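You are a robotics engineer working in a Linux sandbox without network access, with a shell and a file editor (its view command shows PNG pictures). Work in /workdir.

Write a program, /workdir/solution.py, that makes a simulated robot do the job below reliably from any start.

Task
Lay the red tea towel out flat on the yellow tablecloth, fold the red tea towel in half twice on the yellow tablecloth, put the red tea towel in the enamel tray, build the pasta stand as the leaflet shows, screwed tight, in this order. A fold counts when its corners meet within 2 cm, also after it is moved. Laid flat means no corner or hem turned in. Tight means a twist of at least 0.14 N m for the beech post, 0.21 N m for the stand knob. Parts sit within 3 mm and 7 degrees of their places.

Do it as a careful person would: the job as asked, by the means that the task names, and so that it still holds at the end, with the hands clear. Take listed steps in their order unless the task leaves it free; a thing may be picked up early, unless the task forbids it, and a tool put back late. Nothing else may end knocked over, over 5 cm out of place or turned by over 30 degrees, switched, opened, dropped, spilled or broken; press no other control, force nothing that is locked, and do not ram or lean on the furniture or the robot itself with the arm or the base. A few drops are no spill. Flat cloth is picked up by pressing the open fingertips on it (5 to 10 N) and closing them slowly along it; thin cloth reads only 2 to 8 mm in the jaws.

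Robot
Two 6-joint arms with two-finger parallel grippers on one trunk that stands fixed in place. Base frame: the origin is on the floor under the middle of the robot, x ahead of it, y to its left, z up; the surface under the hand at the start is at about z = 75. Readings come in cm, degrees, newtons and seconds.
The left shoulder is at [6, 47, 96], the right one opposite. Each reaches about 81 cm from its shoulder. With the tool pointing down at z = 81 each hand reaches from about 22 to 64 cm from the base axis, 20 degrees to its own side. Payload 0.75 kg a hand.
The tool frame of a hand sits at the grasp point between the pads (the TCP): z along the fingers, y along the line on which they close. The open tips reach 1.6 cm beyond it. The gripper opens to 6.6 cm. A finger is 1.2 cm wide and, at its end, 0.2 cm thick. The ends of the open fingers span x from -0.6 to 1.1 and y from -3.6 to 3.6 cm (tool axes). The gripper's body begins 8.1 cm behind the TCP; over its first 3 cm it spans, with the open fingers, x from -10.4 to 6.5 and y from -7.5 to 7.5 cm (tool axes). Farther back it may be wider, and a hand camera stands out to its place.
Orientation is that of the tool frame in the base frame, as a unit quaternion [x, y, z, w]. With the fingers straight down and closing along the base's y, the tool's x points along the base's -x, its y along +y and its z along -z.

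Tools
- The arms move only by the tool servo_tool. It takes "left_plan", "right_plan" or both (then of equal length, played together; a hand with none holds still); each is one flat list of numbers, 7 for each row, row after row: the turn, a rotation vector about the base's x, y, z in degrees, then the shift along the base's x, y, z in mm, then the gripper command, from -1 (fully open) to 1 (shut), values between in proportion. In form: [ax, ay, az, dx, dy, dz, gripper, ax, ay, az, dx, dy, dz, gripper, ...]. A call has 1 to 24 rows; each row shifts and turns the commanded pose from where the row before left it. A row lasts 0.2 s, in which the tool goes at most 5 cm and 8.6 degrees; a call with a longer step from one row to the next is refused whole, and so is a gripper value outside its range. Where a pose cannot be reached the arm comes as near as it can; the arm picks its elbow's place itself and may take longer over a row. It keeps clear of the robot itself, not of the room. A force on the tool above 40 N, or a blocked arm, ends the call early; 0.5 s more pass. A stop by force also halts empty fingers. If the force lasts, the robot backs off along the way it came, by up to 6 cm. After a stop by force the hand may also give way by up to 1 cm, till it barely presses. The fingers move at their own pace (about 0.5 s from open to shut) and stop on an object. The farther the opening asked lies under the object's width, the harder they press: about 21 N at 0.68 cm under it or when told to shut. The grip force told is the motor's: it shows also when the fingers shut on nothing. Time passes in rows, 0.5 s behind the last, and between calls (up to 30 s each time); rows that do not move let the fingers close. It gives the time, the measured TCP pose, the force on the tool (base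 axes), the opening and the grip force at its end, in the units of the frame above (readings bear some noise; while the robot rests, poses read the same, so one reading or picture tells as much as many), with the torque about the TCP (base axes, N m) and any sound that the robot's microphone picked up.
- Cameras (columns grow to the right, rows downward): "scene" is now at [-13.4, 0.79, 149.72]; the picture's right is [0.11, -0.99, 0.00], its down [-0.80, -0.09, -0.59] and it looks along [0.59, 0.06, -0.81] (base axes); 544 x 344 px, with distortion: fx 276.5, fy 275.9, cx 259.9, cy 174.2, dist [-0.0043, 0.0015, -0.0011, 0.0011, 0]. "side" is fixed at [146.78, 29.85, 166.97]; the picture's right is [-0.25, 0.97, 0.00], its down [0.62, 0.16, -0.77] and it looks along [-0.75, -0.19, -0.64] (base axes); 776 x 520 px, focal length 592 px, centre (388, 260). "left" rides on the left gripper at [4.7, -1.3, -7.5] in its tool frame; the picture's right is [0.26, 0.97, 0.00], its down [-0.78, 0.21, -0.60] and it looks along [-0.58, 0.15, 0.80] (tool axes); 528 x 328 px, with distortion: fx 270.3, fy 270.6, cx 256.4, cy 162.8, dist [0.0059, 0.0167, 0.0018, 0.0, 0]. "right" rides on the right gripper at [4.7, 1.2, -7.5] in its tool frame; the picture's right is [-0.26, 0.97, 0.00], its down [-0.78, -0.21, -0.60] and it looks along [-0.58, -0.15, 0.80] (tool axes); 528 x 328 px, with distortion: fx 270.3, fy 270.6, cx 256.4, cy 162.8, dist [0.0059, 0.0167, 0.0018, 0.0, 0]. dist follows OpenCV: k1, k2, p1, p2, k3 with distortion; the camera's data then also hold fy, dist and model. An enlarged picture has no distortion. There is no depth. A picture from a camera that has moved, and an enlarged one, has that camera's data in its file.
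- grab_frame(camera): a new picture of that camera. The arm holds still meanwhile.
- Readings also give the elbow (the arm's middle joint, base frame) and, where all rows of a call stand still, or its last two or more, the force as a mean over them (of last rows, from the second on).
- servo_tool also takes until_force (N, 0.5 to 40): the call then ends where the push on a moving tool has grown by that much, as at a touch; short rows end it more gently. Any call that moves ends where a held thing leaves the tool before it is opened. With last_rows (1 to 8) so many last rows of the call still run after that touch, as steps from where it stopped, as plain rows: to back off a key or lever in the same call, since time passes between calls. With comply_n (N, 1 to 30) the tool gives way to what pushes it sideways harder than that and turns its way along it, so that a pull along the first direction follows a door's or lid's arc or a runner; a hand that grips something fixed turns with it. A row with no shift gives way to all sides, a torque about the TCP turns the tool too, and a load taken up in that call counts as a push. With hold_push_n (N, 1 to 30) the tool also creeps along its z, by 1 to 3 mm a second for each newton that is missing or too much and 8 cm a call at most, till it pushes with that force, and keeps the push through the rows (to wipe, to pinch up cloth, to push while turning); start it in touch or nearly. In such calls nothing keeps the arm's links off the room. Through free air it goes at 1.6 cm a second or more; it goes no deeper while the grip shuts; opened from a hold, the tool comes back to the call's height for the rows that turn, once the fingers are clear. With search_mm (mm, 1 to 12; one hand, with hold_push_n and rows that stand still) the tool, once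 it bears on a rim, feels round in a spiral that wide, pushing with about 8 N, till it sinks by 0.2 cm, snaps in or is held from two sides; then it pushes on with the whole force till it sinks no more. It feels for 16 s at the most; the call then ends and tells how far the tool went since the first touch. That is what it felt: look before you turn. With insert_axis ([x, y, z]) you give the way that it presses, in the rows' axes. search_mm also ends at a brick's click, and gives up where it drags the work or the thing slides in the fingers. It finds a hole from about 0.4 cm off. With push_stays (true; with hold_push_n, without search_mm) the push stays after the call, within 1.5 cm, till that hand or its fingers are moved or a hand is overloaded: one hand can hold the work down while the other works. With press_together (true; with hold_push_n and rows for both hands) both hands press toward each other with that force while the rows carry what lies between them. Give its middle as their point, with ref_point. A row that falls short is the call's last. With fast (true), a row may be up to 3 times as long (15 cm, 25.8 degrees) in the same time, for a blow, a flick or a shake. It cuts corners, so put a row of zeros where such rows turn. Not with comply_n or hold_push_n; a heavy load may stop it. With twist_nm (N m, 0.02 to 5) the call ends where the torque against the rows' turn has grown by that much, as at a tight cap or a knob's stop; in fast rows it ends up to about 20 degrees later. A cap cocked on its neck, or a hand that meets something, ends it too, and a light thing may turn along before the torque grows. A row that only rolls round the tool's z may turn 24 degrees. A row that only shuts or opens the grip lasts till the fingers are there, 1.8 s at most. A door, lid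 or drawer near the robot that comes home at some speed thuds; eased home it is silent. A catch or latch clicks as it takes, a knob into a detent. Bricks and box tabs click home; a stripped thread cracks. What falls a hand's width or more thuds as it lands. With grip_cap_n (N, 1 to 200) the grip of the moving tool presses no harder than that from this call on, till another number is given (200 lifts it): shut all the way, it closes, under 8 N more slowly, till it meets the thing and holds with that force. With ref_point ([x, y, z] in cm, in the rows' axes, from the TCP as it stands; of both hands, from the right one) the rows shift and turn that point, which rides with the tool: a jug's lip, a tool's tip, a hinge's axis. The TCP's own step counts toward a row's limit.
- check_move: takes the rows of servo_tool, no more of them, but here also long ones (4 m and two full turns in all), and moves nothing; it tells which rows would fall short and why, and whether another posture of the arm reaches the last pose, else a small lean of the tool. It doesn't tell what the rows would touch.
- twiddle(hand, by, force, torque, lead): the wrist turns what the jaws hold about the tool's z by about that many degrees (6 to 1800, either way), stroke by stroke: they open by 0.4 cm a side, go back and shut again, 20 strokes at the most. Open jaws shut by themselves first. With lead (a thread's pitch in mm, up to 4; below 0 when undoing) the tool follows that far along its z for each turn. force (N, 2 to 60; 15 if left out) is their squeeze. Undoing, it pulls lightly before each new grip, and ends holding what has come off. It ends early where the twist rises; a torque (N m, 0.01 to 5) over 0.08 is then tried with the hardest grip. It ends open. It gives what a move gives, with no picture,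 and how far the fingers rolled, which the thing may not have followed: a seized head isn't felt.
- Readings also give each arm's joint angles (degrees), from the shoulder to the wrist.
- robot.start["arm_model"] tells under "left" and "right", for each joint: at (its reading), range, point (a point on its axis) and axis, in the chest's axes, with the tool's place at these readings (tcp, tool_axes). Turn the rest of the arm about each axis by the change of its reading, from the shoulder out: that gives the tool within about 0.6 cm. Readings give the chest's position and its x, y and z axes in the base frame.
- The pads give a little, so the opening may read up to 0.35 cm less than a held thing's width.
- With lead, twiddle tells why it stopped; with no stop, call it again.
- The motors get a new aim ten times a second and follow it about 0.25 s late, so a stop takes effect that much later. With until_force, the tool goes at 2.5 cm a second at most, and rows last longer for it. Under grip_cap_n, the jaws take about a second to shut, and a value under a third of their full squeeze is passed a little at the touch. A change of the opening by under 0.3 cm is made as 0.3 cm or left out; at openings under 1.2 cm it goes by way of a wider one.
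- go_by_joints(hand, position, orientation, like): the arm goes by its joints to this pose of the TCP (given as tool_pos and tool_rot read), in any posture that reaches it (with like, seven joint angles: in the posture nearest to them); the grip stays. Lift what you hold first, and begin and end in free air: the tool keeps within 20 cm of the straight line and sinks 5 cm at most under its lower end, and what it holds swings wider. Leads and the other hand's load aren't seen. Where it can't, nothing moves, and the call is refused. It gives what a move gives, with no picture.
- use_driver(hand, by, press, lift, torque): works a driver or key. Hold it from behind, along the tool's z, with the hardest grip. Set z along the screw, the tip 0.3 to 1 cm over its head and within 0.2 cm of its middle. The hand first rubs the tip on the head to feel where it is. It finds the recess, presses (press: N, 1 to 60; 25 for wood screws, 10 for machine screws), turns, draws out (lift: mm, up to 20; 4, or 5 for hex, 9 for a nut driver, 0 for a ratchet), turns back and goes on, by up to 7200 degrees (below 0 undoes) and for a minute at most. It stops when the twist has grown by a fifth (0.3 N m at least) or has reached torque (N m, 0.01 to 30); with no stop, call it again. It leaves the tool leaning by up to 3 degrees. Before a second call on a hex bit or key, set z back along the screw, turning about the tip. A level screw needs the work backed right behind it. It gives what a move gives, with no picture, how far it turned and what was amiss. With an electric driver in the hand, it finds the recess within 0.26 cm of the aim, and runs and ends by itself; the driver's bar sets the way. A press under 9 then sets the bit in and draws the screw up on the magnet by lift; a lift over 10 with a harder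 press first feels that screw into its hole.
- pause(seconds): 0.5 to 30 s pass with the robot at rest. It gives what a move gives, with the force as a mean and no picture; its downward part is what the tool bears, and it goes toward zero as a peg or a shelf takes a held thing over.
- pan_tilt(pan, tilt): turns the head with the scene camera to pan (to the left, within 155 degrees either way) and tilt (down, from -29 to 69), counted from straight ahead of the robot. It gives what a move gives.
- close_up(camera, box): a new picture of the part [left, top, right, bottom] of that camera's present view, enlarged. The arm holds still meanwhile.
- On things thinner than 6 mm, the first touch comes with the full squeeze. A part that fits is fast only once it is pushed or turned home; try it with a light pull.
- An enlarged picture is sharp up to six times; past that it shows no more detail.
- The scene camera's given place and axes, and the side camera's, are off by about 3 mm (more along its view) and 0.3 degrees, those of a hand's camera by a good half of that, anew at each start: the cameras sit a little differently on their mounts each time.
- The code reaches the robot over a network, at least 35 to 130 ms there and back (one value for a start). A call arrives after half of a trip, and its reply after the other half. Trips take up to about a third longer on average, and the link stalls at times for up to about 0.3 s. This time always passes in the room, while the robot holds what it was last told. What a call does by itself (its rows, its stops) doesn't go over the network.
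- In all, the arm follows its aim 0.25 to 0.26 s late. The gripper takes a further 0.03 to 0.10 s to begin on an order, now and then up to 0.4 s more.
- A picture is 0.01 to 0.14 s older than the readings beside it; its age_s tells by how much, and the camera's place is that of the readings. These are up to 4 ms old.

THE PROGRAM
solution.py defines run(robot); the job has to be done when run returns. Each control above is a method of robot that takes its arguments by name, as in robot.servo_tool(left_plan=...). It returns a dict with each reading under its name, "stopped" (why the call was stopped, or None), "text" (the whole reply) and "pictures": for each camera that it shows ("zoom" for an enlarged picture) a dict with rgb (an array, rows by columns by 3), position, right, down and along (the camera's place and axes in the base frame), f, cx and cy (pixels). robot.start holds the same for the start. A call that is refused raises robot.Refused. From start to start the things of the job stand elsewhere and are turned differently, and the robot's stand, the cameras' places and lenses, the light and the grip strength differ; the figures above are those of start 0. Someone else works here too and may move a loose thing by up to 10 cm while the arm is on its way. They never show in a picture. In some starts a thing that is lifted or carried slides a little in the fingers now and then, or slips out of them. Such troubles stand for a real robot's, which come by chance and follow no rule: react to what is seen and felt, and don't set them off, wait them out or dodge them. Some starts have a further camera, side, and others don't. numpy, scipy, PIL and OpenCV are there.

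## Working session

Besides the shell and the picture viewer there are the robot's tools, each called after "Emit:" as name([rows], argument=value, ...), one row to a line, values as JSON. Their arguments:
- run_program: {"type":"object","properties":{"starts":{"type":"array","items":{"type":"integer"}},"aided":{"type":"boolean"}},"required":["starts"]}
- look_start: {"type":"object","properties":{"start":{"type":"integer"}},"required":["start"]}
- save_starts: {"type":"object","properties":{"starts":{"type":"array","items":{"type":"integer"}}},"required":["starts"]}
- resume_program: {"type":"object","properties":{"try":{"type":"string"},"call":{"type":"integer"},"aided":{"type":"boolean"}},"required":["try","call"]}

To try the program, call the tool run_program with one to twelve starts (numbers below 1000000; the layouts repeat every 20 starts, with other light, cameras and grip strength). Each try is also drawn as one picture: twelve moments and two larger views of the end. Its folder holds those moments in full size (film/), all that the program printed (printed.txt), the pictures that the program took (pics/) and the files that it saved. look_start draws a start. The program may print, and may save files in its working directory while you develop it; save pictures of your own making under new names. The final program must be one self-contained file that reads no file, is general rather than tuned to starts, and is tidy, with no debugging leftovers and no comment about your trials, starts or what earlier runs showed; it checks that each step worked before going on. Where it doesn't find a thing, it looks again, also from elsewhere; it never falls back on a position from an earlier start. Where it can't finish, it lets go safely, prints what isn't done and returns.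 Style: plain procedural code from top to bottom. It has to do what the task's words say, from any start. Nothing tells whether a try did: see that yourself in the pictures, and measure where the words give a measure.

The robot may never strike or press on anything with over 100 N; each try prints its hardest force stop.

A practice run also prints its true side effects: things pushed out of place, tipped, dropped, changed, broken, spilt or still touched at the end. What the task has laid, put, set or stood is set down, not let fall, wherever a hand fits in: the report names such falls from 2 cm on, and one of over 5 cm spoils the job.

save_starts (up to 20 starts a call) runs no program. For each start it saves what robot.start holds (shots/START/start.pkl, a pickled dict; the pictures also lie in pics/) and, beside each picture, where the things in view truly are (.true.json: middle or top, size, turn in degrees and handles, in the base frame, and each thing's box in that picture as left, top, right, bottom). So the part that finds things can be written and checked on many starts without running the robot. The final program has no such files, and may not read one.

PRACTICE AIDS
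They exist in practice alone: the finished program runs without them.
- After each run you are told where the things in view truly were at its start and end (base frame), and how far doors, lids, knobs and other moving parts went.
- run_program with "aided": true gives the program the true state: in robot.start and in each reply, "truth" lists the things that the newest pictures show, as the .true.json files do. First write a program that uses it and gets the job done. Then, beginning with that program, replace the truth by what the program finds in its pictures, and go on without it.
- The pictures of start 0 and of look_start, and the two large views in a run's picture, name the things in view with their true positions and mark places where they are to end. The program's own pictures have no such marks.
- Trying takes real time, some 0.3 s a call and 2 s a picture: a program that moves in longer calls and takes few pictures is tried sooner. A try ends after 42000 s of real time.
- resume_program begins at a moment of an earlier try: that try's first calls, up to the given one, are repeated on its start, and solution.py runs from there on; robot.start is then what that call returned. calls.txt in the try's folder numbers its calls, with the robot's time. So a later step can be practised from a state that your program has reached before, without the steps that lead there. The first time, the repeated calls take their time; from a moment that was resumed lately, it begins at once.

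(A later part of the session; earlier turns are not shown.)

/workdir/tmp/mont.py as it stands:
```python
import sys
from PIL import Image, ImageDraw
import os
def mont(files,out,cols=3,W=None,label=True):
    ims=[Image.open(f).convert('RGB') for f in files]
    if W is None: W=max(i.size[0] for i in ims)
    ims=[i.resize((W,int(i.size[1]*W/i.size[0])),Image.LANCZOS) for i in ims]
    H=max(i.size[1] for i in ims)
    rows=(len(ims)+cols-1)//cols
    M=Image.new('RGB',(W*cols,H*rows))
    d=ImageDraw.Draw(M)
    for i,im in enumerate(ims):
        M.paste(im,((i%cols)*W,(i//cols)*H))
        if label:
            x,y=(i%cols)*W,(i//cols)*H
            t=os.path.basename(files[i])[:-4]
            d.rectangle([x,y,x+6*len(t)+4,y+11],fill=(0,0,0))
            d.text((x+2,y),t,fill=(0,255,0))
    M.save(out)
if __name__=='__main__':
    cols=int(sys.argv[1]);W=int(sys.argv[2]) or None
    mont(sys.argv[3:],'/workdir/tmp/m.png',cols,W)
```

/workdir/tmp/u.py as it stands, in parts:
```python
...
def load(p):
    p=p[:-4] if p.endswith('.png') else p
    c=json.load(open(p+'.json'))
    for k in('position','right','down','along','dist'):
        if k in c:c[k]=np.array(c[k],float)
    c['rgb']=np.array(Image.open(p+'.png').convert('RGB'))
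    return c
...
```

```bash
mkdir -p /workdir/src; cd /workdir
python3 - <<'E'
import pickle,numpy as np
from scipy.spatial.transform import Rotation as Ro
for i in range(10):
    d=pickle.load(open(f'/workdir/shots/{i}/start.pkl','rb'))
    o=[]
    for h in('left','right'):
        R=Ro.from_quat(d[h+'_tool_rot']).as_matrix();c=d['pictures'][h]
        o+=[(R.T@(c['position']-d[h+'_tool_pos'])).round(2),(R.T@c['along']).round(3)]
    print(i,*o,c['cx'],c['cy'],d['pictures']['scene']['rgb'].shape)
E
cat > src/core.py <<'E'
import numpy as np
import cv2
from scipy.optimize import least_squares
from scipy.spatial.transform import Rotation

HANDS = ("left", "right")
JOINTS = [0, 1, 3, 4, 5, 6]
UP = np.array([0.0, 0.0, 1.0])
FULL_OPENING = 6.6
S = {}


class Failed(Exception):
    """A step could not be done."""


# ---------------------------------------------------------------- small geometry

def vec(*a):
    return np.array(a, float)


def unit(v):
    v = np.asarray(v, float)
    return v / (np.linalg.norm(v, axis=-1, keepdims=True) + 1e-12)


def norm(v):
    return float(np.linalg.norm(v))


def rot(v):
    """Rotation matrix of a rotation vector in degrees."""
    return cv2.Rodrigues(np.radians(np.asarray(v, float)))[0]


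def rotvec(R):
    return Rotation.from_matrix(R).as_rotvec(degrees=True)


def heading(yaw):
    return vec(np.cos(np.radians(yaw)), np.sin(np.radians(yaw)), 0)


def bearing(v):
    return float(np.degrees(np.arctan2(v[1], v[0])))


def wrap(a, period=360):
    return (a + period / 2) % period - period / 2


def tool(yaw, lean=0.0):
    """Fingers down, hand camera looking toward yaw, fingers leaning that way by lean."""
    return rot(yaw * UP) @ rot((0, -lean, 0)) @ np.diag([-1.0, 1.0, -1.0])


# ---------------------------------------------------------------- arm model

def forward(hand, q):
    """Tool position, tool axes and the Jacobian (cm and degrees per degree) at joint angles q."""
    m = S["model"][hand]
    R, t = np.eye(3), np.zeros(3)
    axes, points = [], []
    for a, c, d in zip(m["axis"], m["point"], q - m["at"]):
        axes.append(R @ a)
        points.append(R @ c + t)
        turn = rot(a * d)
        R, t = R @ turn, t + R @ (c - turn @ c)
    p = R @ m["tcp"] + t
    axes = np.array(axes)
    return p, R @ m["axes"], np.vstack([np.radians(np.cross(axes, p - np.array(points))).T, axes.T])


def inverse(hand, p, R, q):
    """Joint angles near q for a tool pose, and whether the pose is reached."""
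    lo, hi = S["model"][hand]["range"].T
    weight = vec(1, 1, 1, 0.3, 0.3, 0.3)
    q = np.array(q, float)
    for _ in range(60):
        p0, R0, J = forward(hand, q)
        e = np.r_[p - p0, rotvec(R @ R0.T)] * weight
        if norm(e) < 0.002:
            break
        J = J * weight[:, None]
        step = np.linalg.solve(J.T @ J + 1e-4 * np.eye(6), J.T @ e)
        q = np.clip(q + step * min(1, 15 / (abs(step).max() + 1e-9)), lo + 3, hi - 3)
    return q, norm(e) < 0.05


def setup(robot):
    S.clear()
    start = robot.start
    S.update(robot=robot, model={}, pose={}, q={}, aim={}, grip={}, play={}, opening={}, force={})
    origin, axes = np.array(start["chest position"], float), np.array(start["chest axes"], float).T
    for hand in HANDS:
        m = start["arm_model"][hand]
        S["model"][hand] = dict(
            at=np.array(m["at"])[JOINTS], range=np.array(m["range"])[JOINTS],
            point=np.array(m["point"])[JOINTS] @ axes.T + origin, axis=unit(np.array(m["axis"])[JOINTS] @ axes.T),
            tcp=axes @ m["tcp"] + origin, axes=Rotation.from_matrix(axes @ np.array(m["tool_axes"]).T).as_matrix())
        S["play"][hand] = vec(0.5, 1.0, 0.7, 0.8, 0.8, 0.5)
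    note(start)
    for hand in HANDS:
        S["aim"][hand] = S["pose"][hand]
        S["grip"][hand] = S["opening"][hand]


def note(reply):
    for hand in HANDS:
        if hand + "_tool_pos" in reply:
            p, R = np.array(reply[hand + "_tool_pos"], float), Rotation.from_quat(reply[hand + "_tool_rot"]).as_matrix()
            S["pose"][hand] = p, R
            S["q"][hand] = inverse(hand, p, R, np.array(reply[hand + "_joint angles"], float)[JOINTS])[0]
            S["opening"][hand] = reply[hand + "_opening"]
            S["force"][hand] = np.array(reply.get(hand + "_mean force", reply[hand + "_contact_force"]), float)
            S["reply"] = reply
    return reply


def call(name, **args):
    return note(getattr(S["robot"], name)(**args))


def send(aims, **options):
    """Play aims, {hand: [(position, axes, opening), ...]}, as rows of servo_tool."""
    count = max(len(a) for a in aims.values())
    for first in range(0, count, 24):
        plans = {}
        for hand, poses in aims.items():
            rows = []
            for k in range(first, min(first + 24, count)):
                p, R, opening = poses[min(k, len(poses) - 1)]
                p0, R0 = S["aim"][hand]
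                rows += [*rotvec(R @ R0.T), *(10 * (p - p0)), np.clip(1 - 2 * opening / FULL_OPENING, -1, 1)]
                S["aim"][hand], S["grip"][hand] = (p, R), opening
            plans[hand + "_plan"] = [float(v) for v in rows]
        reply = call("servo_tool", **plans, **options)
        if reply["stopped"]:
            for hand in aims:
                S["aim"][hand] = S["pose"][hand]
            break
    return reply


def line(a, b, step, turn):
    """Poses on the straight way from pose a to pose b, without a."""
    v = rotvec(b[1] @ a[1].T)
    n = int(max(1, np.ceil(norm(b[0] - a[0]) / step), np.ceil(norm(v) / turn)))
    return [(a[0] + (b[0] - a[0]) * k / n, rot(v * k / n) @ a[1]) for k in range(1, n + 1)]
E
cat > src/exp1.py <<'E'

def raw(hand,p,R,g=None,step=3):
    g=S['grip'][hand] if g is None else g
    a=[(x,y,g) for x,y in line(S['aim'][hand],(np.array(p,float),R),step,7)]
    r=send({hand:a+[a[-1]]*2})
    if r['stopped']: print(r['stopped'])
    return r
def run(robot):
    import pickle
    setup(robot)
    log=[]
    rng=np.random.default_rng(0)
    raw('left',(35,45,105),tool(0))
    def go(hand,p,R,pic=True):
        q0=S['q'][hand].copy()
        if not inverse(hand,np.array(p,float),R,q0)[1]: print('no',p);return
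        raw(hand,p,R)
        qc=inverse(hand,*S['aim'][hand],S['q'][hand])[0]
        log.append(dict(hand=hand,q0=q0,q=S['q'][hand].copy(),qc=qc,pose=S['pose'][hand],f=S['force'][hand],pic=robot.grab_frame(camera=hand)['pictures'][hand] if pic else None))
    for k in range(26):
        yaw=rng.uniform(-30,120);lean=rng.uniform(-10,25);z=rng.uniform(86,102)
        c=vec(44,-12,0)+np.r_[rng.uniform(-4,4,2),0]
        p=c-heading(yaw)*((z+7-77)*np.tan(np.radians(36+lean))*0.7-5)+z*UP
        go('right',p,tool(yaw,lean))
    go('right',(33,-12,92),tool(10))
    for d in [(1,0,0),(-1,0,0),(0,1,0),(0,-1,0),(0,0,1),(0,0,-1)]:
        raw('right',vec(33,-12,92)+3*vec(*d),tool(10))
        go('right',(33,-12,92),tool(10))
    raw('right',(30,-40,105),tool(10))
    for k in range(12):
        yaw=rng.uniform(-100,-20);lean=rng.uniform(0,25);z=rng.uniform(86,100)
        c=vec(42,-4,0)+np.r_[rng.uniform(-4,4,2),0]
        p=c-heading(yaw)*((z+7-77)*np.tan(np.radians(36+lean))*0.7-5)+z*UP
        go('left',p,tool(yaw,lean))
    pickle.dump((log,S['model']),open('log.pkl','wb'))
E
cat src/core.py src/exp1.py > solution.py
```

```text
0 [ 4.59 -1.14 -7.5 ] [-0.576  0.152  0.803] [ 4.6   1.27 -7.67] [-0.575 -0.153  0.803] 256.4 162.8 (344, 544, 3)
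1 [ 4.63 -1.15 -7.47] [-0.577  0.153  0.802] [ 4.57  1.28 -7.63] [-0.576 -0.151  0.803] 256.4 162.8 (344, 544, 3)
2 [ 4.59 -1.12 -7.51] [-0.576  0.154  0.803] [ 4.61  1.28 -7.66] [-0.577 -0.153  0.802] 256.4 162.8 (344, 544, 3)
3 [ 4.59 -1.11 -7.51] [-0.577  0.153  0.803] [ 4.59  1.3  -7.63] [-0.577 -0.153  0.802] 256.4 162.8 (344, 544, 3)
4 [ 4.63 -1.13 -7.47] [-0.577  0.153  0.802] [ 4.6   1.3  -7.64] [-0.578 -0.153  0.802] 256.4 162.8 (344, 544, 3)
5 [ 4.59 -1.09 -7.47] [-0.578  0.151  0.802] [ 4.61  1.28 -7.63] [-0.577 -0.154  0.802] 256.4 162.8 (344, 544, 3)
6 [ 4.66 -1.12 -7.47] [-0.576  0.154  0.803] [ 4.62  1.29 -7.64] [-0.577 -0.152  0.802] 256.4 162.8 (344, 544, 3)
7 [ 4.61 -1.11 -7.49] [-0.578  0.151  0.802] [ 4.61  1.29 -7.66] [-0.577 -0.155  0.802] 256.4 162.8 (344, 544, 3)
8 [ 4.63 -1.11 -7.46] [-0.577  0.151  0.803] [ 4.6   1.3  -7.66] [-0.577 -0.154  0.802] 256.4 162.8 (344, 544, 3)
9 [ 4.6  -1.1  -7.48] [-0.576  0.154  0.803] [ 4.6   1.3  -7.62] [-0.575 -0.152  0.804] 256.4 162.8 (344, 544, 3)
```

Emit:
run_program(starts=[0,4])

```text
start 0: the program ran to its end; ended at 119 s after 98 calls; force stops 0; side effects: none; picture: runs/004_start0/film.png
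truly, at the start (base frame, cm): red tea towel middle [46.5, 27.4, 76.0], its own corners [[29.7, 34.5, 75.1], [28.4, 21.3, 75.1], [63.8, 21.8, 75.1], [61.5, 36.3, 75.1]], 51% lying open; yellow tablecloth top [58.6, 16.1, 75.0], turned -90.0 degrees; towel tray top [39.6, 48.6, 75.4], turned -75.0 degrees; marble foot middle [50.1, 3.1, 77.6], turned -90.0 degrees; walnut hub middle [34.6, 5.1, 77.0], turned -90.0 degrees; brass washer middle [49.1, -12.9, 76.9], turned -90.0 degrees; drying rod middle [36.1, -2.4, 77.1], turned -90.0 degrees; drying rod middle [36.1, -6.2, 77.1], turned -90.0 degrees; drying rod middle [36.1, -10.0, 77.1], turned -90.0 degrees; drying rod middle [36.1, -13.8, 77.1], turned -90.0 degrees; drying rod middle [36.1, -17.6, 77.1], turned -90.0 degrees; drying rod middle [36.1, -21.4, 77.1], turned -90.0 degrees; drying rod middle [36.1, -25.2, 77.1], turned -90.0 degrees; drying rod middle [36.1, -29.0, 77.1], turned -90.0 degrees; beech post middle [55.6, -17.8, 77.7], turned 0.0 degrees; stand knob middle [49.1, -20.9, 77.4], turned -90.0 degrees
truly, at the end (base frame, cm): red tea towel middle [46.5, 27.4, 76.0], its own corners [[29.7, 34.5, 75.1], [28.4, 21.3, 75.1], [63.8, 21.8, 75.1], [61.5, 36.3, 75.1]], 51% lying open; yellow tablecloth top [58.6, 16.1, 75.0], turned -90.0 degrees; towel tray top [39.6, 48.6, 75.4], turned -75.0 degrees; marble foot middle [50.1, 3.1, 77.6], turned -90.0 degrees; walnut hub middle [34.6, 5.1, 77.0], turned -90.0 degrees; brass washer middle [49.1, -12.9, 76.9], turned -90.0 degrees; drying rod middle [36.1, -2.4, 77.1], turned -90.0 degrees; drying rod middle [36.1, -6.2, 77.1], turned -90.0 degrees; drying rod middle [36.1, -10.0, 77.1], turned -90.0 degrees; drying rod middle [36.1,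 -13.8, 77.1], turned -90.0 degrees; drying rod middle [36.1, -17.6, 77.1], turned -90.0 degrees; drying rod middle [36.1, -21.4, 77.1], turned -90.0 degrees; drying rod middle [36.1, -25.2, 77.1], turned -90.0 degrees; drying rod middle [36.1, -29.0, 77.1], turned -90.0 degrees; beech post middle [55.6, -17.8, 77.7], turned 0.0 degrees; stand knob middle [49.1, -20.9, 77.4], turned -90.0 degrees

start 4: the program ran to its end; ended at 121 s after 98 calls; force stops 0; side effects: none; picture: runs/004_start4/film.png
truly, at the start (base frame, cm): red tea towel middle [41.8, 24.1, 75.9], its own corners [[25.4, 31.3, 75.1], [23.8, 18.0, 75.1], [59.0, 18.5, 75.1], [56.8, 32.9, 75.1]], 52% lying open; yellow tablecloth top [58.6, 16.1, 75.0], turned -90.0 degrees; towel tray top [40.9, 46.1, 75.4], turned -87.0 degrees; marble foot middle [50.1, 3.1, 77.6], turned -90.0 degrees; walnut hub middle [34.6, 5.1, 77.0], turned -90.0 degrees; brass washer middle [49.1, -12.9, 76.9], turned -90.0 degrees; drying rod middle [36.1, -2.4, 77.1], turned -90.0 degrees; drying rod middle [36.1, -6.2, 77.1], turned -90.0 degrees; drying rod middle [36.1, -10.0, 77.1], turned -90.0 degrees; drying rod middle [36.1, -13.8, 77.1], turned -90.0 degrees; drying rod middle [36.1, -17.6, 77.1], turned -90.0 degrees; drying rod middle [36.1, -21.4, 77.1], turned -90.0 degrees; drying rod middle [36.1, -25.2, 77.1], turned -90.0 degrees; drying rod middle [36.1, -29.0, 77.1], turned -90.0 degrees; beech post middle [55.6, -17.8, 77.7], turned 0.0 degrees; stand knob middle [49.1, -20.9, 77.4], turned -90.0 degrees
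truly, at the end (base frame, cm): red tea towel middle [41.8, 24.1, 75.9], its own corners [[25.4, 31.3, 75.1], [23.8, 18.0, 75.1], [59.0, 18.5, 75.1], [56.8, 32.9, 75.1]], 52% lying open; yellow tablecloth top [58.6, 16.1, 75.0], turned -90.0 degrees; towel tray top [40.9, 46.1, 75.4], turned -87.0 degrees; marble foot middle [50.1, 3.1, 77.6], turned -90.0 degrees; walnut hub middle [34.6, 5.1, 77.0], turned -90.0 degrees; brass washer middle [49.1, -12.9, 76.9], turned -90.0 degrees; drying rod middle [36.1, -2.4, 77.1], turned -90.0 degrees; drying rod middle [36.1, -6.2, 77.1], turned -90.0 degrees; drying rod middle [36.1, -10.0, 77.1], turned -90.0 degrees; drying rod middle [36.1, -13.8, 77.1], turned -90.0 degrees; drying rod middle [36.1, -17.6, 77.1], turned -90.0 degrees; drying rod middle [36.1, -21.4, 77.1], turned -90.0 degrees; drying rod middle [36.1, -25.2, 77.1], turned -90.0 degrees; drying rod middle [36.1, -29.0, 77.1], turned -90.0 degrees; beech post middle [55.6, -17.8, 77.7], turned 0.0 degrees; stand knob middle [49.1, -20.9, 77.4], turned -90.0 degrees
```

```bash
cd /workdir; python3 - <<'E'
import pickle,numpy as np
np.set_printoptions(precision=2,suppress=True,linewidth=200)
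for s in (0,4):
    log,m=pickle.load(open(f'runs/004_start{s}/log.pkl','rb'))
    for l in log[::2]: print(l['hand'][0],l['q'].round(0),l['qc']-l['q'])
    print()
E
python3 tmp/mont.py 3 528 $(ls runs/004_start0/pics/*right.png | sed -n '2,7p') $(ls runs/004_start4/pics/*right.png | sed -n '2,7p')
```

```text
r [ 46.  30.  83.   1.  68. -20.] [ 0.48  0.99  0.33 -1.21 -1.28  1.01]
r [ 45.  28.  62.  -6.  98. -48.] [ 0.88 -0.6   1.94 -1.61 -2.44  0.81]
r [47. 33. 59.  5. 90. 72.] [-0.29  1.3  -1.45  0.28  0.6  -0.19]
r [ 37.  28.  84.   4.  66. -38.] [ 0.64  0.85 -0.83 -1.8  -1.03  1.3 ]
r [ 39.  12.  94.   2.  73. -17.] [ 0.88  0.78 -0.31 -1.66 -0.83  1.2 ]
r [ 35.  16.  82.  -0.  86. -53.] [ 0.87 -2.71  2.97 -1.29 -2.86  1.51]
r [41. 32. 79.  2. 72. 10.] [ 0.33  1.09 -0.79 -1.03 -0.26  0.61]
r [ 16.  -2. 121.  23.  50. -61.] [ 0.69 -1.13  1.5  -0.26 -3.13  0.35]
r [ 28.  18.  87.   8.  72. -58.] [ 0.51 -0.13  1.02 -1.22 -2.59  0.43]
r [ 20.  39.  72.  26.  73. -98.] [ 0.3   0.17  0.45 -0.02 -2.9  -0.64]
r [37. 20. 78.  1. 86. -5.] [ 0.62 -1.46  0.61 -1.09 -0.96  0.83]
r [ 46.  27.  68.  -1.  95. -16.] [ 0.63 -0.08  0.82 -1.33 -1.26  0.34]
r [48. -0. 98. -1. 77. 27.] [ 0.64  1.13 -0.03 -1.07 -0.51  1.13]
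r [52. 18. 92.  1. 69. 42.] [ 0.25  2.13 -2.2  -0.66  0.89  0.58]
r [52. 18. 92.  1. 69. 42.] [ 0.15  2.24 -2.91 -0.58  1.41  0.34]
r [52. 19. 92.  1. 69. 41.] [ 0.62  1.73 -2.13 -0.58  1.14  0.92]
r [52. 21. 91.  1. 69. 42.] [ 0.4  -0.57 -1.75 -0.66  0.8   0.74]
l [ 42.  11. 102.  12.  51. -31.] [ 0.28 -1.03  0.25 -0.74 -1.11  0.49]
l [59. 32. 59. -1. 88. 32.] [ 0.06  0.61 -1.    0.33  0.52 -0.09]
l [ 60.  25.  97. -10.  37.  23.] [ 0.36 -1.38 -0.36 -0.9   0.46  1.08]
l [ 45.  30.  62.   5.  82. -30.] [ 0.7   0.02 -0.32 -1.25  0.12  0.46]
l [ 63.   3. 101.  -9.  62.  31.] [ 0.14  1.15 -1.33 -0.09  0.36  0.2 ]
l [ 41.  26.  72.   8.  79. -46.] [ 0.25 -2.61  0.56 -0.69 -0.95  0.06]

r [ 46.  29.  83.   1.  68. -20.] [ 0.47  1.02  0.13 -1.48 -1.17  1.  ]
r [ 45.  28.  62.  -6.  98. -48.] [ 0.73 -0.27  1.32 -1.17 -2.04  0.74]
r [47. 33. 59.  5. 89. 72.] [-0.25  1.36 -1.59  0.53  0.7  -0.14]
r [ 36.  28.  84.   4.  66. -38.] [ 0.83  0.53 -0.36 -1.68 -1.07  1.43]
r [ 39.  13.  93.   2.  74. -17.] [ 0.73  0.51  0.25 -1.42 -1.17  0.97]
r [ 36.  15.  83.  -0.  86. -53.] [ 0.53 -2.21  1.79 -0.99 -2.01  1.21]
r [41. 31. 79.  2. 72. 10.] [ 0.53  1.19 -1.12 -0.91 -0.08  0.67]
r [ 16.  -2. 121.  23.  51. -61.] [ 0.7  -1.07  1.47 -0.35 -3.43  0.2 ]
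r [ 28.  18.  87.   8.  72. -58.] [ 0.53  0.06  0.9  -1.09 -2.28  0.43]
r [ 19.  39.  72.  25.  73. -98.] [ 0.54 -0.21  1.23  0.32 -2.95 -0.7 ]
r [37. 21. 77.  1. 86. -5.] [ 0.84 -1.88  1.09 -1.15 -1.71  1.09]
r [ 46.  27.  68.  -1.  94. -16.] [ 0.99  0.37  0.24 -1.33 -0.87  0.55]
r [48. -1. 98. -2. 77. 27.] [ 0.61  1.42 -0.47 -0.82 -0.25  0.84]
r [52. 19. 91.  0. 70. 42.] [ 0.07  1.59 -1.38 -0.32  0.29  0.28]
r [52. 19. 91.  0. 70. 42.] [ 0.02  1.5  -1.27 -0.32  0.27  0.23]
r [52. 19. 91.  0. 70. 42.] [ 0.32  1.62 -1.22 -0.33  0.1   0.41]
r [52. 21. 91.  0. 70. 42.] [ 0.33 -0.42 -1.23 -0.4   0.2   0.46]
l [ 42.  11. 102.  12.  51. -32.] [ 0.48 -1.56  0.37 -1.52 -1.19  1.37]
l [59. 32. 60. -0. 87. 31.] [ 0.21  1.03 -1.81 -0.16  1.08  0.19]
l [ 60.  25.  97. -10.  37.  23.] [ 0.34 -1.28 -0.73 -0.92  0.64  0.94]
l [ 45.  30.  62.   4.  82. -30.] [ 0.44  0.11 -0.49 -1.03 -0.14  0.01]
l [ 63.   3. 101.  -8.  61.  31.] [ 0.27  0.88 -1.34 -0.44  0.82  0.26]
l [ 41.  25.  72.   8.  78. -46.] [ 0.21 -2.18  0.49 -0.95 -0.63 -0.03]
```

View /workdir/tmp/m.png

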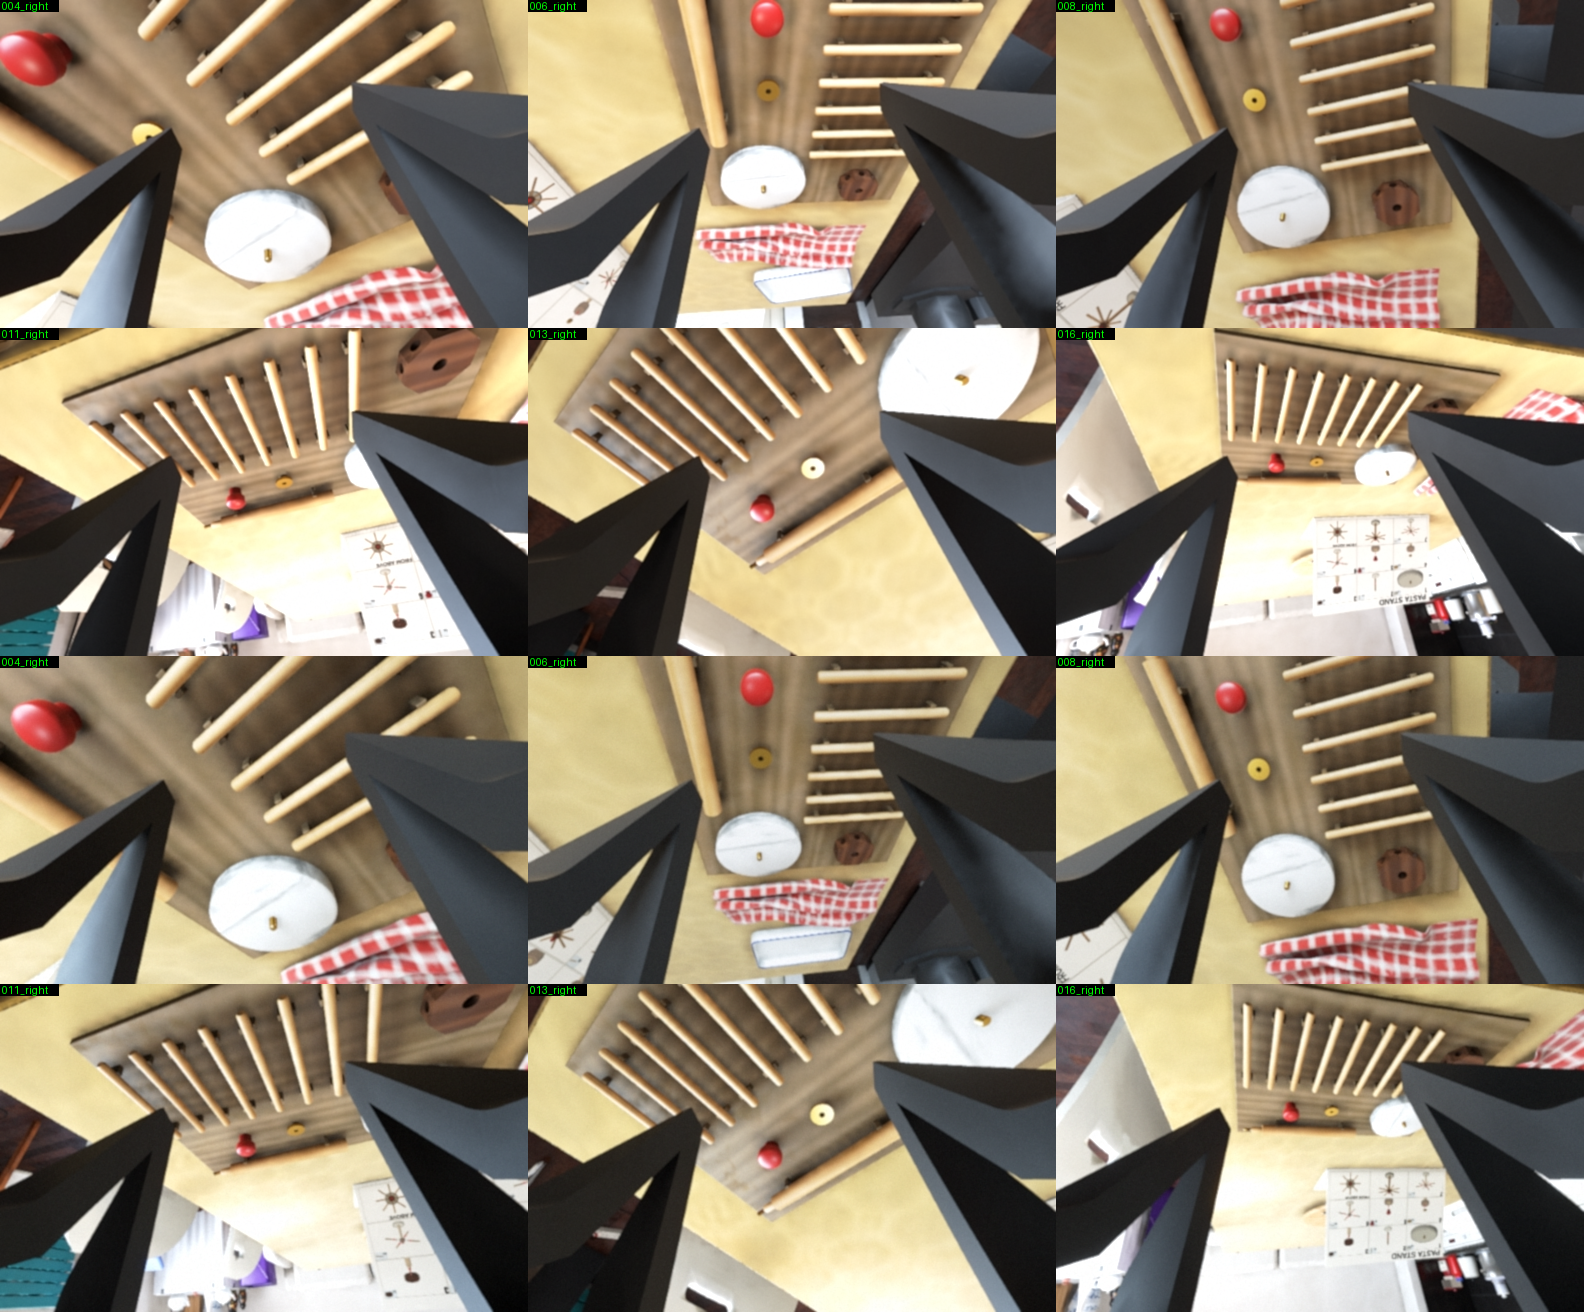

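```bash
cd /workdir; python3 - <<'E'
import pickle,numpy as np,sys
sys.path.insert(0,'src')
from core import *
np.set_printoptions(precision=2,suppress=True,linewidth=200)
for s in (0,):
    log,m=pickle.load(open(f'runs/004_start{s}/log.pkl','rb'))
    S['model']=m
    for l in log[:34]:
        p,R,J=forward(l['hand'],l['qc'])
        print(l['hand'][0],l['pose'][0].round(0),int(bearing(-R[:,0])),p-l['pose'][0],rotvec(R@l['pose'][1].T),l['f'],np.sign(l['q']-l['q0']).astype(int))
E
```

```text
r [ 39. -13.  88.] 65 [ 0.07  0.08 -0.98] [-0.81 -0.78 -0.05] [0.97 1.74 2.55] [-1  1  1  1 -1 -1]
r [ 49. -24.  98.] 106 [ 0.29 -0.06 -0.48] [ 0.28 -1.96 -0.28] [-7.24 -3.28 -2.58] [-1 -1 -1  1  1 -1]
r [ 40. -16. 100.] 92 [ 0.01  0.22 -0.48] [-0.37 -2.05  0.36] [-6.85 -6.56 -2.65] [ 1  1 -1 -1  1  1]
r [ 22. -11.  95.] -3 [0.13 0.04 0.  ] [ 0.26  0.29 -0.47] [ 1.31  5.   -0.48] [ 1 -1  1 -1 -1  1]
r [39. -9. 97.] -25 [ 0.35  0.14 -0.4 ] [-0.12  0.51 -0.06] [-6.44 -6.76 -2.55] [-1  1 -1  1  1 -1]
r [ 14. -27. 102.] 27 [ 0.11 -0.22 -0.65] [-0.55 -0.52 -0.57] [0.82 4.3  1.58] [ 1 -1  1 -1 -1 -1]
r [ 44. -17.  88.] 73 [ 0.56  0.37 -0.32] [-0.74 -1.73 -0.03] [-6.08 -4.26 -0.59] [-1  1 -1  1 -1 -1]
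r [ 34. -17. 100.] 16 [-0.24 -0.03  0.55] [ 0.01 -0.98 -0.18] [ 3.77  3.9  -0.3 ] [ 1 -1  1 -1  1  1]
r [ 38. -20.  96.] 55 [ 0.28  0.34 -0.41] [-0.99 -1.27  0.12] [-5.23 -4.04 -2.1 ] [-1  1 -1  1 -1 -1]
r [ 42. -17.  96.] 103 [ 0.13  0.33 -0.33] [ 0.09 -2.26  0.67] [-6.34 -5.16 -2.23] [ 1  1 -1 -1  1 -1]
r [ 41. -23. 100.] 88 [-0.45 -0.08  0.45] [ 0.44 -2.9  -0.44] [6.14 4.44 1.08] [-1 -1  1  1  1  1]
r [ 29. -14.  99.] -7 [-0.12  0.16  0.01] [ 0.32 -0.04 -0.21] [2.65 3.5  1.02] [ 1 -1  1 -1 -1  1]
r [ 42. -15.  88.] 30 [ 0.3   0.18 -0.56] [-0.79 -0.61  0.08] [-6.4  -5.04 -0.85] [-1  1 -1  1 -1 -1]
r [ 40. -24. 100.] 70 [-0.32  0.05  1.01] [ 0.23 -3.14  0.19] [ 4.02  3.   -0.49] [-1 -1  1 -1  1 -1]
r [ 38. -31.  93.] 64 [0.11 0.13 0.05] [-0.01 -2.52 -0.55] [ 5.96  1.6  -0.24] [-1 -1  1  1 -1 -1]
r [ 31. -23. 102.] 33 [0.17 0.   0.08] [-0.21 -1.33 -0.3 ] [-0.75 -1.01 -3.22] [ 1 -1 -1 -1  1  1]
r [ 45. -24.  95.] 83 [ 0.35  0.14 -0.43] [-0.34 -2.03  0.11] [-6.25 -2.9  -1.84] [-1  1 -1  1  1 -1]
r [ 38. -31. 101.] 80 [-0.34 -0.07  0.13] [-0.12 -2.8  -0.29] [5.92 2.18 1.52] [-1 -1  1  1  1 -1]
r [ 51. -22.  87.] 109 [ 0.62  0.35 -0.45] [ 0.32 -2.28 -0.27] [-8.05 -2.76 -0.39] [ 1  1 -1  1 -1 -1]
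r [ 50. -17. 102.] 113 [ 0.06 -0.   -0.55] [ 0.51 -2.39 -0.02] [-4.07 -2.95 -1.13] [ 1  1 -1 -1  1  1]
r [ 41. -20.  98.] 41 [-0.05  0.09  0.8 ] [ 0.21 -2.1  -0.07] [7.28 5.38 1.43] [ 1 -1  1  1 -1  1]
r [ 32. -21. 101.] 50 [-0.1   0.08  0.13] [ 0.03 -2.06  0.05] [4.85 4.42 1.71] [ 1 -1  1  1 -1 -1]
r [ 38. -14.  98.] 62 [ 0.05  0.11 -0.37] [-0.56 -1.36  0.44] [-5.03 -6.24 -2.4 ] [ 1  1 -1 -1  1 -1]
r [ 36. -26.  87.] 46 [0.44 0.01 0.28] [-0.26 -2.1  -0.71] [ 4.97  2.95 -1.91] [-1 -1  1  1 -1 -1]
r [ 31. -19. 102.] 21 [ 0.17  0.27 -0.69] [-1.05 -0.36 -0.33] [-3.85 -4.25 -2.53] [ 1 -1 -1 -1  1  1]
r [ 25. -16.  91.] 6 [-0.13  0.15 -1.12] [-1.03  0.33 -0.23] [0.64 1.   2.59] [ 1  1  1 -1 -1  1]
r [ 33. -13.  93.] 9 [ 0.45  0.54 -0.55] [-1.04  0.02 -0.1 ] [-4.21 -4.92 -1.26] [-1  1 -1  1  1 -1]
r [ 33. -13.  91.] 9 [0.28 0.51 0.76] [ 0.43 -1.   -0.1 ] [ 5.38  6.37 -0.03] [ 1 -1  1 -1 -1  1]
r [ 32. -13.  92.] 9 [ 0.6   0.66 -0.28] [-0.92  0.03  0.02] [-4.35 -5.39 -1.22] [-1  1 -1  1  1 -1]
r [ 33. -12.  91.] 9 [0.23 0.48 0.79] [ 0.43 -1.    0.02] [ 4.81  6.72 -0.46] [-1 -1  1 -1 -1 -1]
r [ 33. -13.  92.] 9 [ 0.15  0.65 -0.28] [-0.92  0.03 -0.1 ] [-4.35 -5.47 -1.04] [ 1  1 -1 -1  1  1]
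r [ 33. -12.  93.] 9 [ 0.01  0.31 -0.85] [-1.29  0.23 -0.1 ] [1.31 1.71 2.33] [-1 -1  1  1 -1  1]
r [ 33. -13.  91.] 9 [0.36 0.61 1.29] [ 0.81 -1.42 -0.1 ] [-0.61 -0.93 -3.61] [ 1  1 -1  1  1  1]
l [32.  9. 98.] -53 [-0.04 -0.6  -0.2 ] [-0.   -0.65 -0.43] [-2.94  4.68 -1.3 ] [ 1  1 -1 -1 -1 -1]
```

```bash
cd /workdir; cat > src/exp2.py <<'E'

def raw(hand,p,R,g=None,step=3,hold=2):
    g=S['grip'][hand] if g is None else g
    a=[(x,y,g) for x,y in line(S['aim'][hand],(np.array(p,float),R),step,7)]
    r=send({hand:a+[a[-1]]*hold})
    if r['stopped']: print(r['stopped'])
    return r
def run(robot):
    np.set_printoptions(precision=2,suppress=True,linewidth=200)
    setup(robot)
    h='right'
    A=(vec(35,-20,95),tool(20))
    def rep(t): print(t,S['aim'][h][0]-S['pose'][h][0],rotvec(S['aim'][h][1]@S['pose'][h][1].T),S['force'][h],S['reply'][h+'_moment'])
    raw(h,*A);rep('first')
    for name,B in (('x',(A[0]+vec(10,0,0),A[1])),('z',(A[0]+vec(0,0,-8),A[1])),('yaw',(A[0],tool(100))),('both',(A[0]+vec(10,0,5),tool(90,20))),('x',(A[0]+vec(10,0,0),A[1]))):
        for k in range(4):
            raw(h,*B);rep('   B '+name)
            raw(h,*A);rep('A '+name)
E
cat src/core.py src/exp2.py > solution.py
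```

```text
(no output)
```

Emit:
run_program(starts=[0])

```text
start 0: the program ran to its end; ended at 97 s after 41 calls; force stops 0; side effects: none; picture: runs/005_start0/film.png
truly, at the start (base frame, cm): red tea towel middle [46.5, 27.4, 76.0], its own corners [[29.7, 34.5, 75.1], [28.4, 21.3, 75.1], [63.8, 21.8, 75.1], [61.5, 36.3, 75.1]], 51% lying open; yellow tablecloth top [58.6, 16.1, 75.0], turned -90.0 degrees; towel tray top [39.6, 48.6, 75.4], turned -75.0 degrees; marble foot middle [50.1, 3.1, 77.6], turned -90.0 degrees; walnut hub middle [34.6, 5.1, 77.0], turned -90.0 degrees; brass washer middle [49.1, -12.9, 76.9], turned -90.0 degrees; drying rod middle [36.1, -2.4, 77.1], turned -90.0 degrees; drying rod middle [36.1, -6.2, 77.1], turned -90.0 degrees; drying rod middle [36.1, -10.0, 77.1], turned -90.0 degrees; drying rod middle [36.1, -13.8, 77.1], turned -90.0 degrees; drying rod middle [36.1, -17.6, 77.1], turned -90.0 degrees; drying rod middle [36.1, -21.4, 77.1], turned -90.0 degrees; drying rod middle [36.1, -25.2, 77.1], turned -90.0 degrees; drying rod middle [36.1, -29.0, 77.1], turned -90.0 degrees; beech post middle [55.6, -17.8, 77.7], turned 0.0 degrees; stand knob middle [49.1, -20.9, 77.4], turned -90.0 degrees
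truly, at the end (base frame, cm): red tea towel middle [46.5, 27.4, 76.0], its own corners [[29.7, 34.5, 75.1], [28.4, 21.3, 75.1], [63.8, 21.8, 75.1], [61.5, 36.3, 75.1]], 51% lying open; yellow tablecloth top [58.6, 16.1, 75.0], turned -90.0 degrees; towel tray top [39.6, 48.6, 75.4], turned -75.0 degrees; marble foot middle [50.1, 3.1, 77.6], turned -90.0 degrees; walnut hub middle [34.6, 5.1, 77.0], turned -90.0 degrees; brass washer middle [49.1, -12.9, 76.9], turned -90.0 degrees; drying rod middle [36.1, -2.4, 77.1], turned -90.0 degrees; drying rod middle [36.1, -6.2, 77.1], turned -90.0 degrees; drying rod middle [36.1, -10.0, 77.1], turned -90.0 degrees; drying rod middle [36.1, -13.8, 77.1], turned -90.0 degrees; drying rod middle [36.1, -17.6, 77.1], turned -90.0 degrees; drying rod middle [36.1, -21.4, 77.1], turned -90.0 degrees; drying rod middle [36.1, -25.2, 77.1], turned -90.0 degrees; drying rod middle [36.1, -29.0, 77.1], turned -90.0 degrees; beech post middle [55.6, -17.8, 77.7], turned 0.0 degrees; stand knob middle [49.1, -20.9, 77.4], turned -90.0 degrees
.32 2.41] [-0.16, 0.11, -0.04]
A z [0.27 0.33 0.71] [ 0.54 -1.77 -0.04] [ 0.13 -0.43 -3.66] [0.17, -0.1, 0.0]
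   B z [-0.02 -0.02 -1.39] [-1.08  0.16 -0.04] [1.04 1.11 2.91] [-0.13, 0.15, 0.0]
A z [0.23 0.29 0.74] [ 0.54 -1.77 -0.04] [-0.48  0.09 -4.  ] [0.15, -0.12, -0.05]
   B z [-0.02  0.12 -1.26] [-1.21  0.25  0.08] [1.   1.11 2.39] [-0.15, 0.16, -0.04]
A z [0.24 0.23 0.71] [ 0.54 -1.77 -0.04] [-0.37 -0.82 -3.95] [0.12, -0.11, 0.01]
   B yaw [0.27 0.31 0.2 ] [ 0.56 -2.72  0.34] [-2.65 -2.61 -3.19] [0.12, -0.08, -0.04]
A yaw [0.05 0.12 0.3 ] [-0.03 -1.17 -0.28] [5.89 5.19 0.87] [-0.09, 0.11, 0.02]
   B yaw [ 0.32  0.31 -0.06] [ 0.62 -2.47  0.18] [-2.02 -1.75 -1.71] [-0.06, 0.1, 0.02]
A yaw [0.05 0.15 0.31] [-0.03 -1.17 -0.15] [5.62 4.29 0.76] [-0.09, 0.16, 0.01]
   B yaw [ 0.28  0.23 -0.16] [ 0.36 -2.25  0.02] [-3.99 -3.37 -2.5 ] [0.08, -0.15, -0.04]
A yaw [0.12 0.12 0.34] [ 0.11 -1.26  0.08] [6.43 4.85 0.58] [-0.09, 0.16, 0.03]
   B yaw [ 0.28  0.21 -0.27] [ 0.29 -2.34  0.1 ] [-3.85 -3.31 -2.15] [0.11, -0.15, 0.0]
A yaw [0.13 0.15 0.35] [ 0.09 -1.15 -0.04] [5.78 4.45 0.55] [-0.12, 0.15, 0.04]
   B both [ 0.29  0.12 -0.32] [-0.12 -2.02 -0.19] [-6.57 -3.04 -2.8 ] [0.05, -0.16, -0.09]
A both [-0.09 -0.01  0.33] [-0.31 -0.87 -0.04] [ 5.23  4.44 -0.8 ] [0.13, -0.06, -0.02]
   B both [ 0.3   0.28 -0.35] [-0.11 -1.98 -0.43] [-7.1  -3.39 -2.41] [0.04, -0.17, -0.1]
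A both [-0.1   0.04  0.28] [-0.29 -0.98  0.19] [ 4.72  3.73 -0.54] [0.12, -0.12, 0.02]
   B both [ 0.26  0.1  -0.46] [-0.2  -1.89 -0.5 ] [-6.5  -2.8  -2.23] [-0.03, -0.1, -0.01]
A both [-0.06 -0.04  0.17] [-0.29 -0.98 -0.04] [ 5.35  4.64 -0.41] [0.12, -0.11, -0.02]
   B both [ 0.3   0.25 -0.35] [ 0.04 -1.7  -0.14] [-6.65 -3.26 -2.37] [0.05, -0.13, -0.04]
A both [-0.06  0.01  0.18] [-0.22 -0.74  0.08] [ 4.7   4.41 -0.27] [0.12, -0.17, 0.01]
   B x [ 0.25  0.3  -0.47] [-0.75 -0.36  0.08] [-6.51 -4.23 -2.27] [0.05, -0.14, -0.03]
A x [-0.42  0.25  0.32] [ 0.24 -1.35  0.08] [5.28 4.56 0.87] [-0.12, 0.14, 0.03]
   B x [ 0.2   0.01 -0.33] [-0.75 -0.36  0.08] [-6.38 -4.68 -2.05] [0.07, -0.16, -0.03]
A x [ 0.14 -0.02  0.34] [ 0.13 -1.37 -0.04] [5.5  5.05 0.5 ] [-0.13, 0.13, 0.02]
   B x [ 0.4   0.34 -0.31] [-0.88 -0.27  0.08] [-6.27 -4.62 -1.97] [0.07, -0.2, -0.02]
A x [-0.04  0.24  0.24] [ 0.11 -1.26  0.08] [5.2  4.73 0.4 ] [-0.16, 0.12, 0.03]
   B x [ 0.36  0.19 -0.41] [-0.88 -0.27  0.08] [-6.44 -4.23 -1.76] [0.06, -0.16, 0.0]
A x [-0.29  0.05  0.49] [ 0.13 -1.37  0.08] [5.57 4.97 0.44] [-0.12, 0.12, 0.04]
```

```bash
cd /workdir; head -17 runs/005_start0/printed.txt; ls
```

```text
first [ 0.25 -0.08  0.37] [ 0.24 -1.35  0.08] [5.38 5.28 0.5 ] [-0.11, 0.13, -0.01]
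   B x [ 0.35  0.3  -0.43] [-0.75 -0.36  0.08] [-6.66 -4.09 -1.77] [0.08, -0.17, 0.02]
A x [0.18 0.16 0.3 ] [ 0.24 -1.35 -0.04] [5.46 4.69 0.29] [-0.09, 0.1, -0.01]
   B x [ 0.3   0.27 -0.47] [-0.75 -0.36  0.08] [-6.51 -4.4  -1.72] [0.15, -0.2, -0.01]
A x [-0.1   0.26  0.45] [ 0.26 -1.47 -0.04] [5.59 4.64 0.24] [-0.11, 0.14, -0.01]
   B x [ 0.39  0.01 -0.49] [-0.75 -0.36  0.08] [-6.34 -4.24 -1.65] [0.12, -0.12, 0.0]
A x [0.15 0.18 0.49] [ 0.13 -1.37 -0.04] [5.56 4.86 0.7 ] [-0.11, 0.21, 0.02]
   B x [ 0.4   0.25 -0.35] [-0.75 -0.36  0.08] [-6.78 -4.39 -1.9 ] [0.08, -0.14, -0.01]
A x [-0.29  0.37  0.5 ] [ 0.13 -1.37 -0.04] [5.39 4.16 0.49] [-0.11, 0.14, 0.04]
   B z [-0.05  0.35 -0.93] [-1.08  0.16 -0.04] [1.19 0.54 2.61] [-0.1, 0.14, 0.02]
A z [0.23 0.17 0.95] [ 0.54 -1.77 -0.04] [-0.51 -0.36 -3.33] [0.12, -0.13, 0.03]
   B z [-0.14  0.   -1.26] [-1.21  0.25  0.08] [0.53 1.32 2.41] [-0.16, 0.11, -0.04]
A z [0.27 0.33 0.71] [ 0.54 -1.77 -0.04] [ 0.13 -0.43 -3.66] [0.17, -0.1, 0.0]
   B z [-0.02 -0.02 -1.39] [-1.08  0.16 -0.04] [1.04 1.11 2.91] [-0.13, 0.15, 0.0]
A z [0.23 0.29 0.74] [ 0.54 -1.77 -0.04] [-0.48  0.09 -4.  ] [0.15, -0.12, -0.05]
   B z [-0.02  0.12 -1.26] [-1.21  0.25  0.08] [1.   1.11 2.39] [-0.15, 0.16, -0.04]
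A z [0.24 0.23 0.71] [ 0.54 -1.77 -0.04] [-0.37 -0.82 -3.95] [0.12, -0.11, 0.01]
pics
runs
shots
solution.py
src
start0
tmp
```

```bash
cd /workdir; cat > src/exp2.py <<'E'

def raw(hand,p,R,g=None,step=3,hold=2):
    g=S['grip'][hand] if g is None else g
    a=[(x,y,g) for x,y in line(S['aim'][hand],(np.array(p,float),R),step,7)]
    r=send({hand:a+[a[-1]]*hold})
    if r['stopped']: print(r['stopped'])
    return r
def run(robot):
    import pickle
    setup(robot)
    h='right';log=[]
    for A in ((vec(35,-20,95),tool(20)),(vec(49,-13,82),tool(40)),(vec(40,0,100),tool(60,40))):
        raw(h,*A)
        q0=inverse(h,*A,S['q'][h])[0]
        seq=list(np.arange(0,2.1,.4))+list(np.arange(1.6,-2.1,-.4))+list(np.arange(-1.6,2.1,.4))+[-2,2,-2,2,-2,2]
        L=[]
        for d in seq:
            q=q0+d*vec(1,1,-1,1,1,1)
            p,R,J=forward(h,q)
            raw(h,p,R,hold=2)
            L.append(np.r_[q-q0,S['q'][h]-q0,J[:3].T@S['force'][h]*.573+J[3:].T@S['reply'][h+'_moment']])
        log.append(L)
    pickle.dump(log,open('log.pkl','wb'))
E
cat src/core.py src/exp2.py > solution.py; python3 -c "import matplotlib; print(matplotlib.__version__)"
```

```text
Traceback (most recent call last):
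  File "<string>", line 1, in <module>
    import matplotlib; print(matplotlib.__version__)
    ^^^^^^^^^^^^^^^^^
ModuleNotFoundError: No module named 'matplotlib'
```

Emit:
run_program(starts=[3])

```text
start 3: the program ran to its end; ended at 125 s after 99 calls; force stops 0; side effects: none; picture: runs/006_start3/film.png
truly, at the start (base frame, cm): red tea towel middle [46.3, 26.5, 75.9], its own corners [[29.9, 33.9, 75.1], [28.1, 20.8, 75.1], [63.4, 20.1, 75.1], [61.7, 34.9, 75.1]], 51% lying open; yellow tablecloth top [58.6, 16.1, 75.0], turned -90.0 degrees; towel tray top [41.3, 52.3, 75.4], turned -93.0 degrees; marble foot middle [50.1, 3.1, 77.6], turned -90.0 degrees; walnut hub middle [34.6, 5.1, 77.0], turned -90.0 degrees; brass washer middle [49.1, -12.9, 76.9], turned -90.0 degrees; drying rod middle [36.1, -2.4, 77.1], turned -90.0 degrees; drying rod middle [36.1, -6.2, 77.1], turned -90.0 degrees; drying rod middle [36.1, -10.0, 77.1], turned -90.0 degrees; drying rod middle [36.1, -13.8, 77.1], turned -90.0 degrees; drying rod middle [36.1, -17.6, 77.1], turned -90.0 degrees; drying rod middle [36.1, -21.4, 77.1], turned -90.0 degrees; drying rod middle [36.1, -25.2, 77.1], turned -90.0 degrees; drying rod middle [36.1, -29.0, 77.1], turned -90.0 degrees; beech post middle [55.6, -17.8, 77.7], turned 0.0 degrees; stand knob middle [49.1, -20.9, 77.4], turned -90.0 degrees
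truly, at the end (base frame, cm): red tea towel middle [46.3, 26.5, 75.9], its own corners [[29.9, 33.9, 75.1], [28.1, 20.8, 75.1], [63.4, 20.1, 75.1], [61.7, 34.9, 75.1]], 51% lying open; yellow tablecloth top [58.6, 16.1, 75.0], turned -90.0 degrees; towel tray top [41.3, 52.3, 75.4], turned -93.0 degrees; marble foot middle [50.1, 3.1, 77.6], turned -90.0 degrees; walnut hub middle [34.6, 5.1, 77.0], turned -90.0 degrees; brass washer middle [49.1, -12.9, 76.9], turned -90.0 degrees; drying rod middle [36.1, -2.4, 77.1], turned -90.0 degrees; drying rod middle [36.1, -6.2, 77.1], turned -90.0 degrees; drying rod middle [36.1, -10.0, 77.1], turned -90.0 degrees; drying rod middle [36.1, -13.8, 77.1], turned -90.0 degrees; drying rod middle [36.1, -17.6, 77.1], turned -90.0 degrees; drying rod middle [36.1, -21.4, 77.1], turned -90.0 degrees; drying rod middle [36.1, -25.2, 77.1], turned -90.0 degrees; drying rod middle [36.1, -29.0, 77.1], turned -90.0 degrees; beech post middle [55.6, -17.8, 77.7], turned 0.0 degrees; stand knob middle [49.1, -20.9, 77.4], turned -90.0 degrees
```

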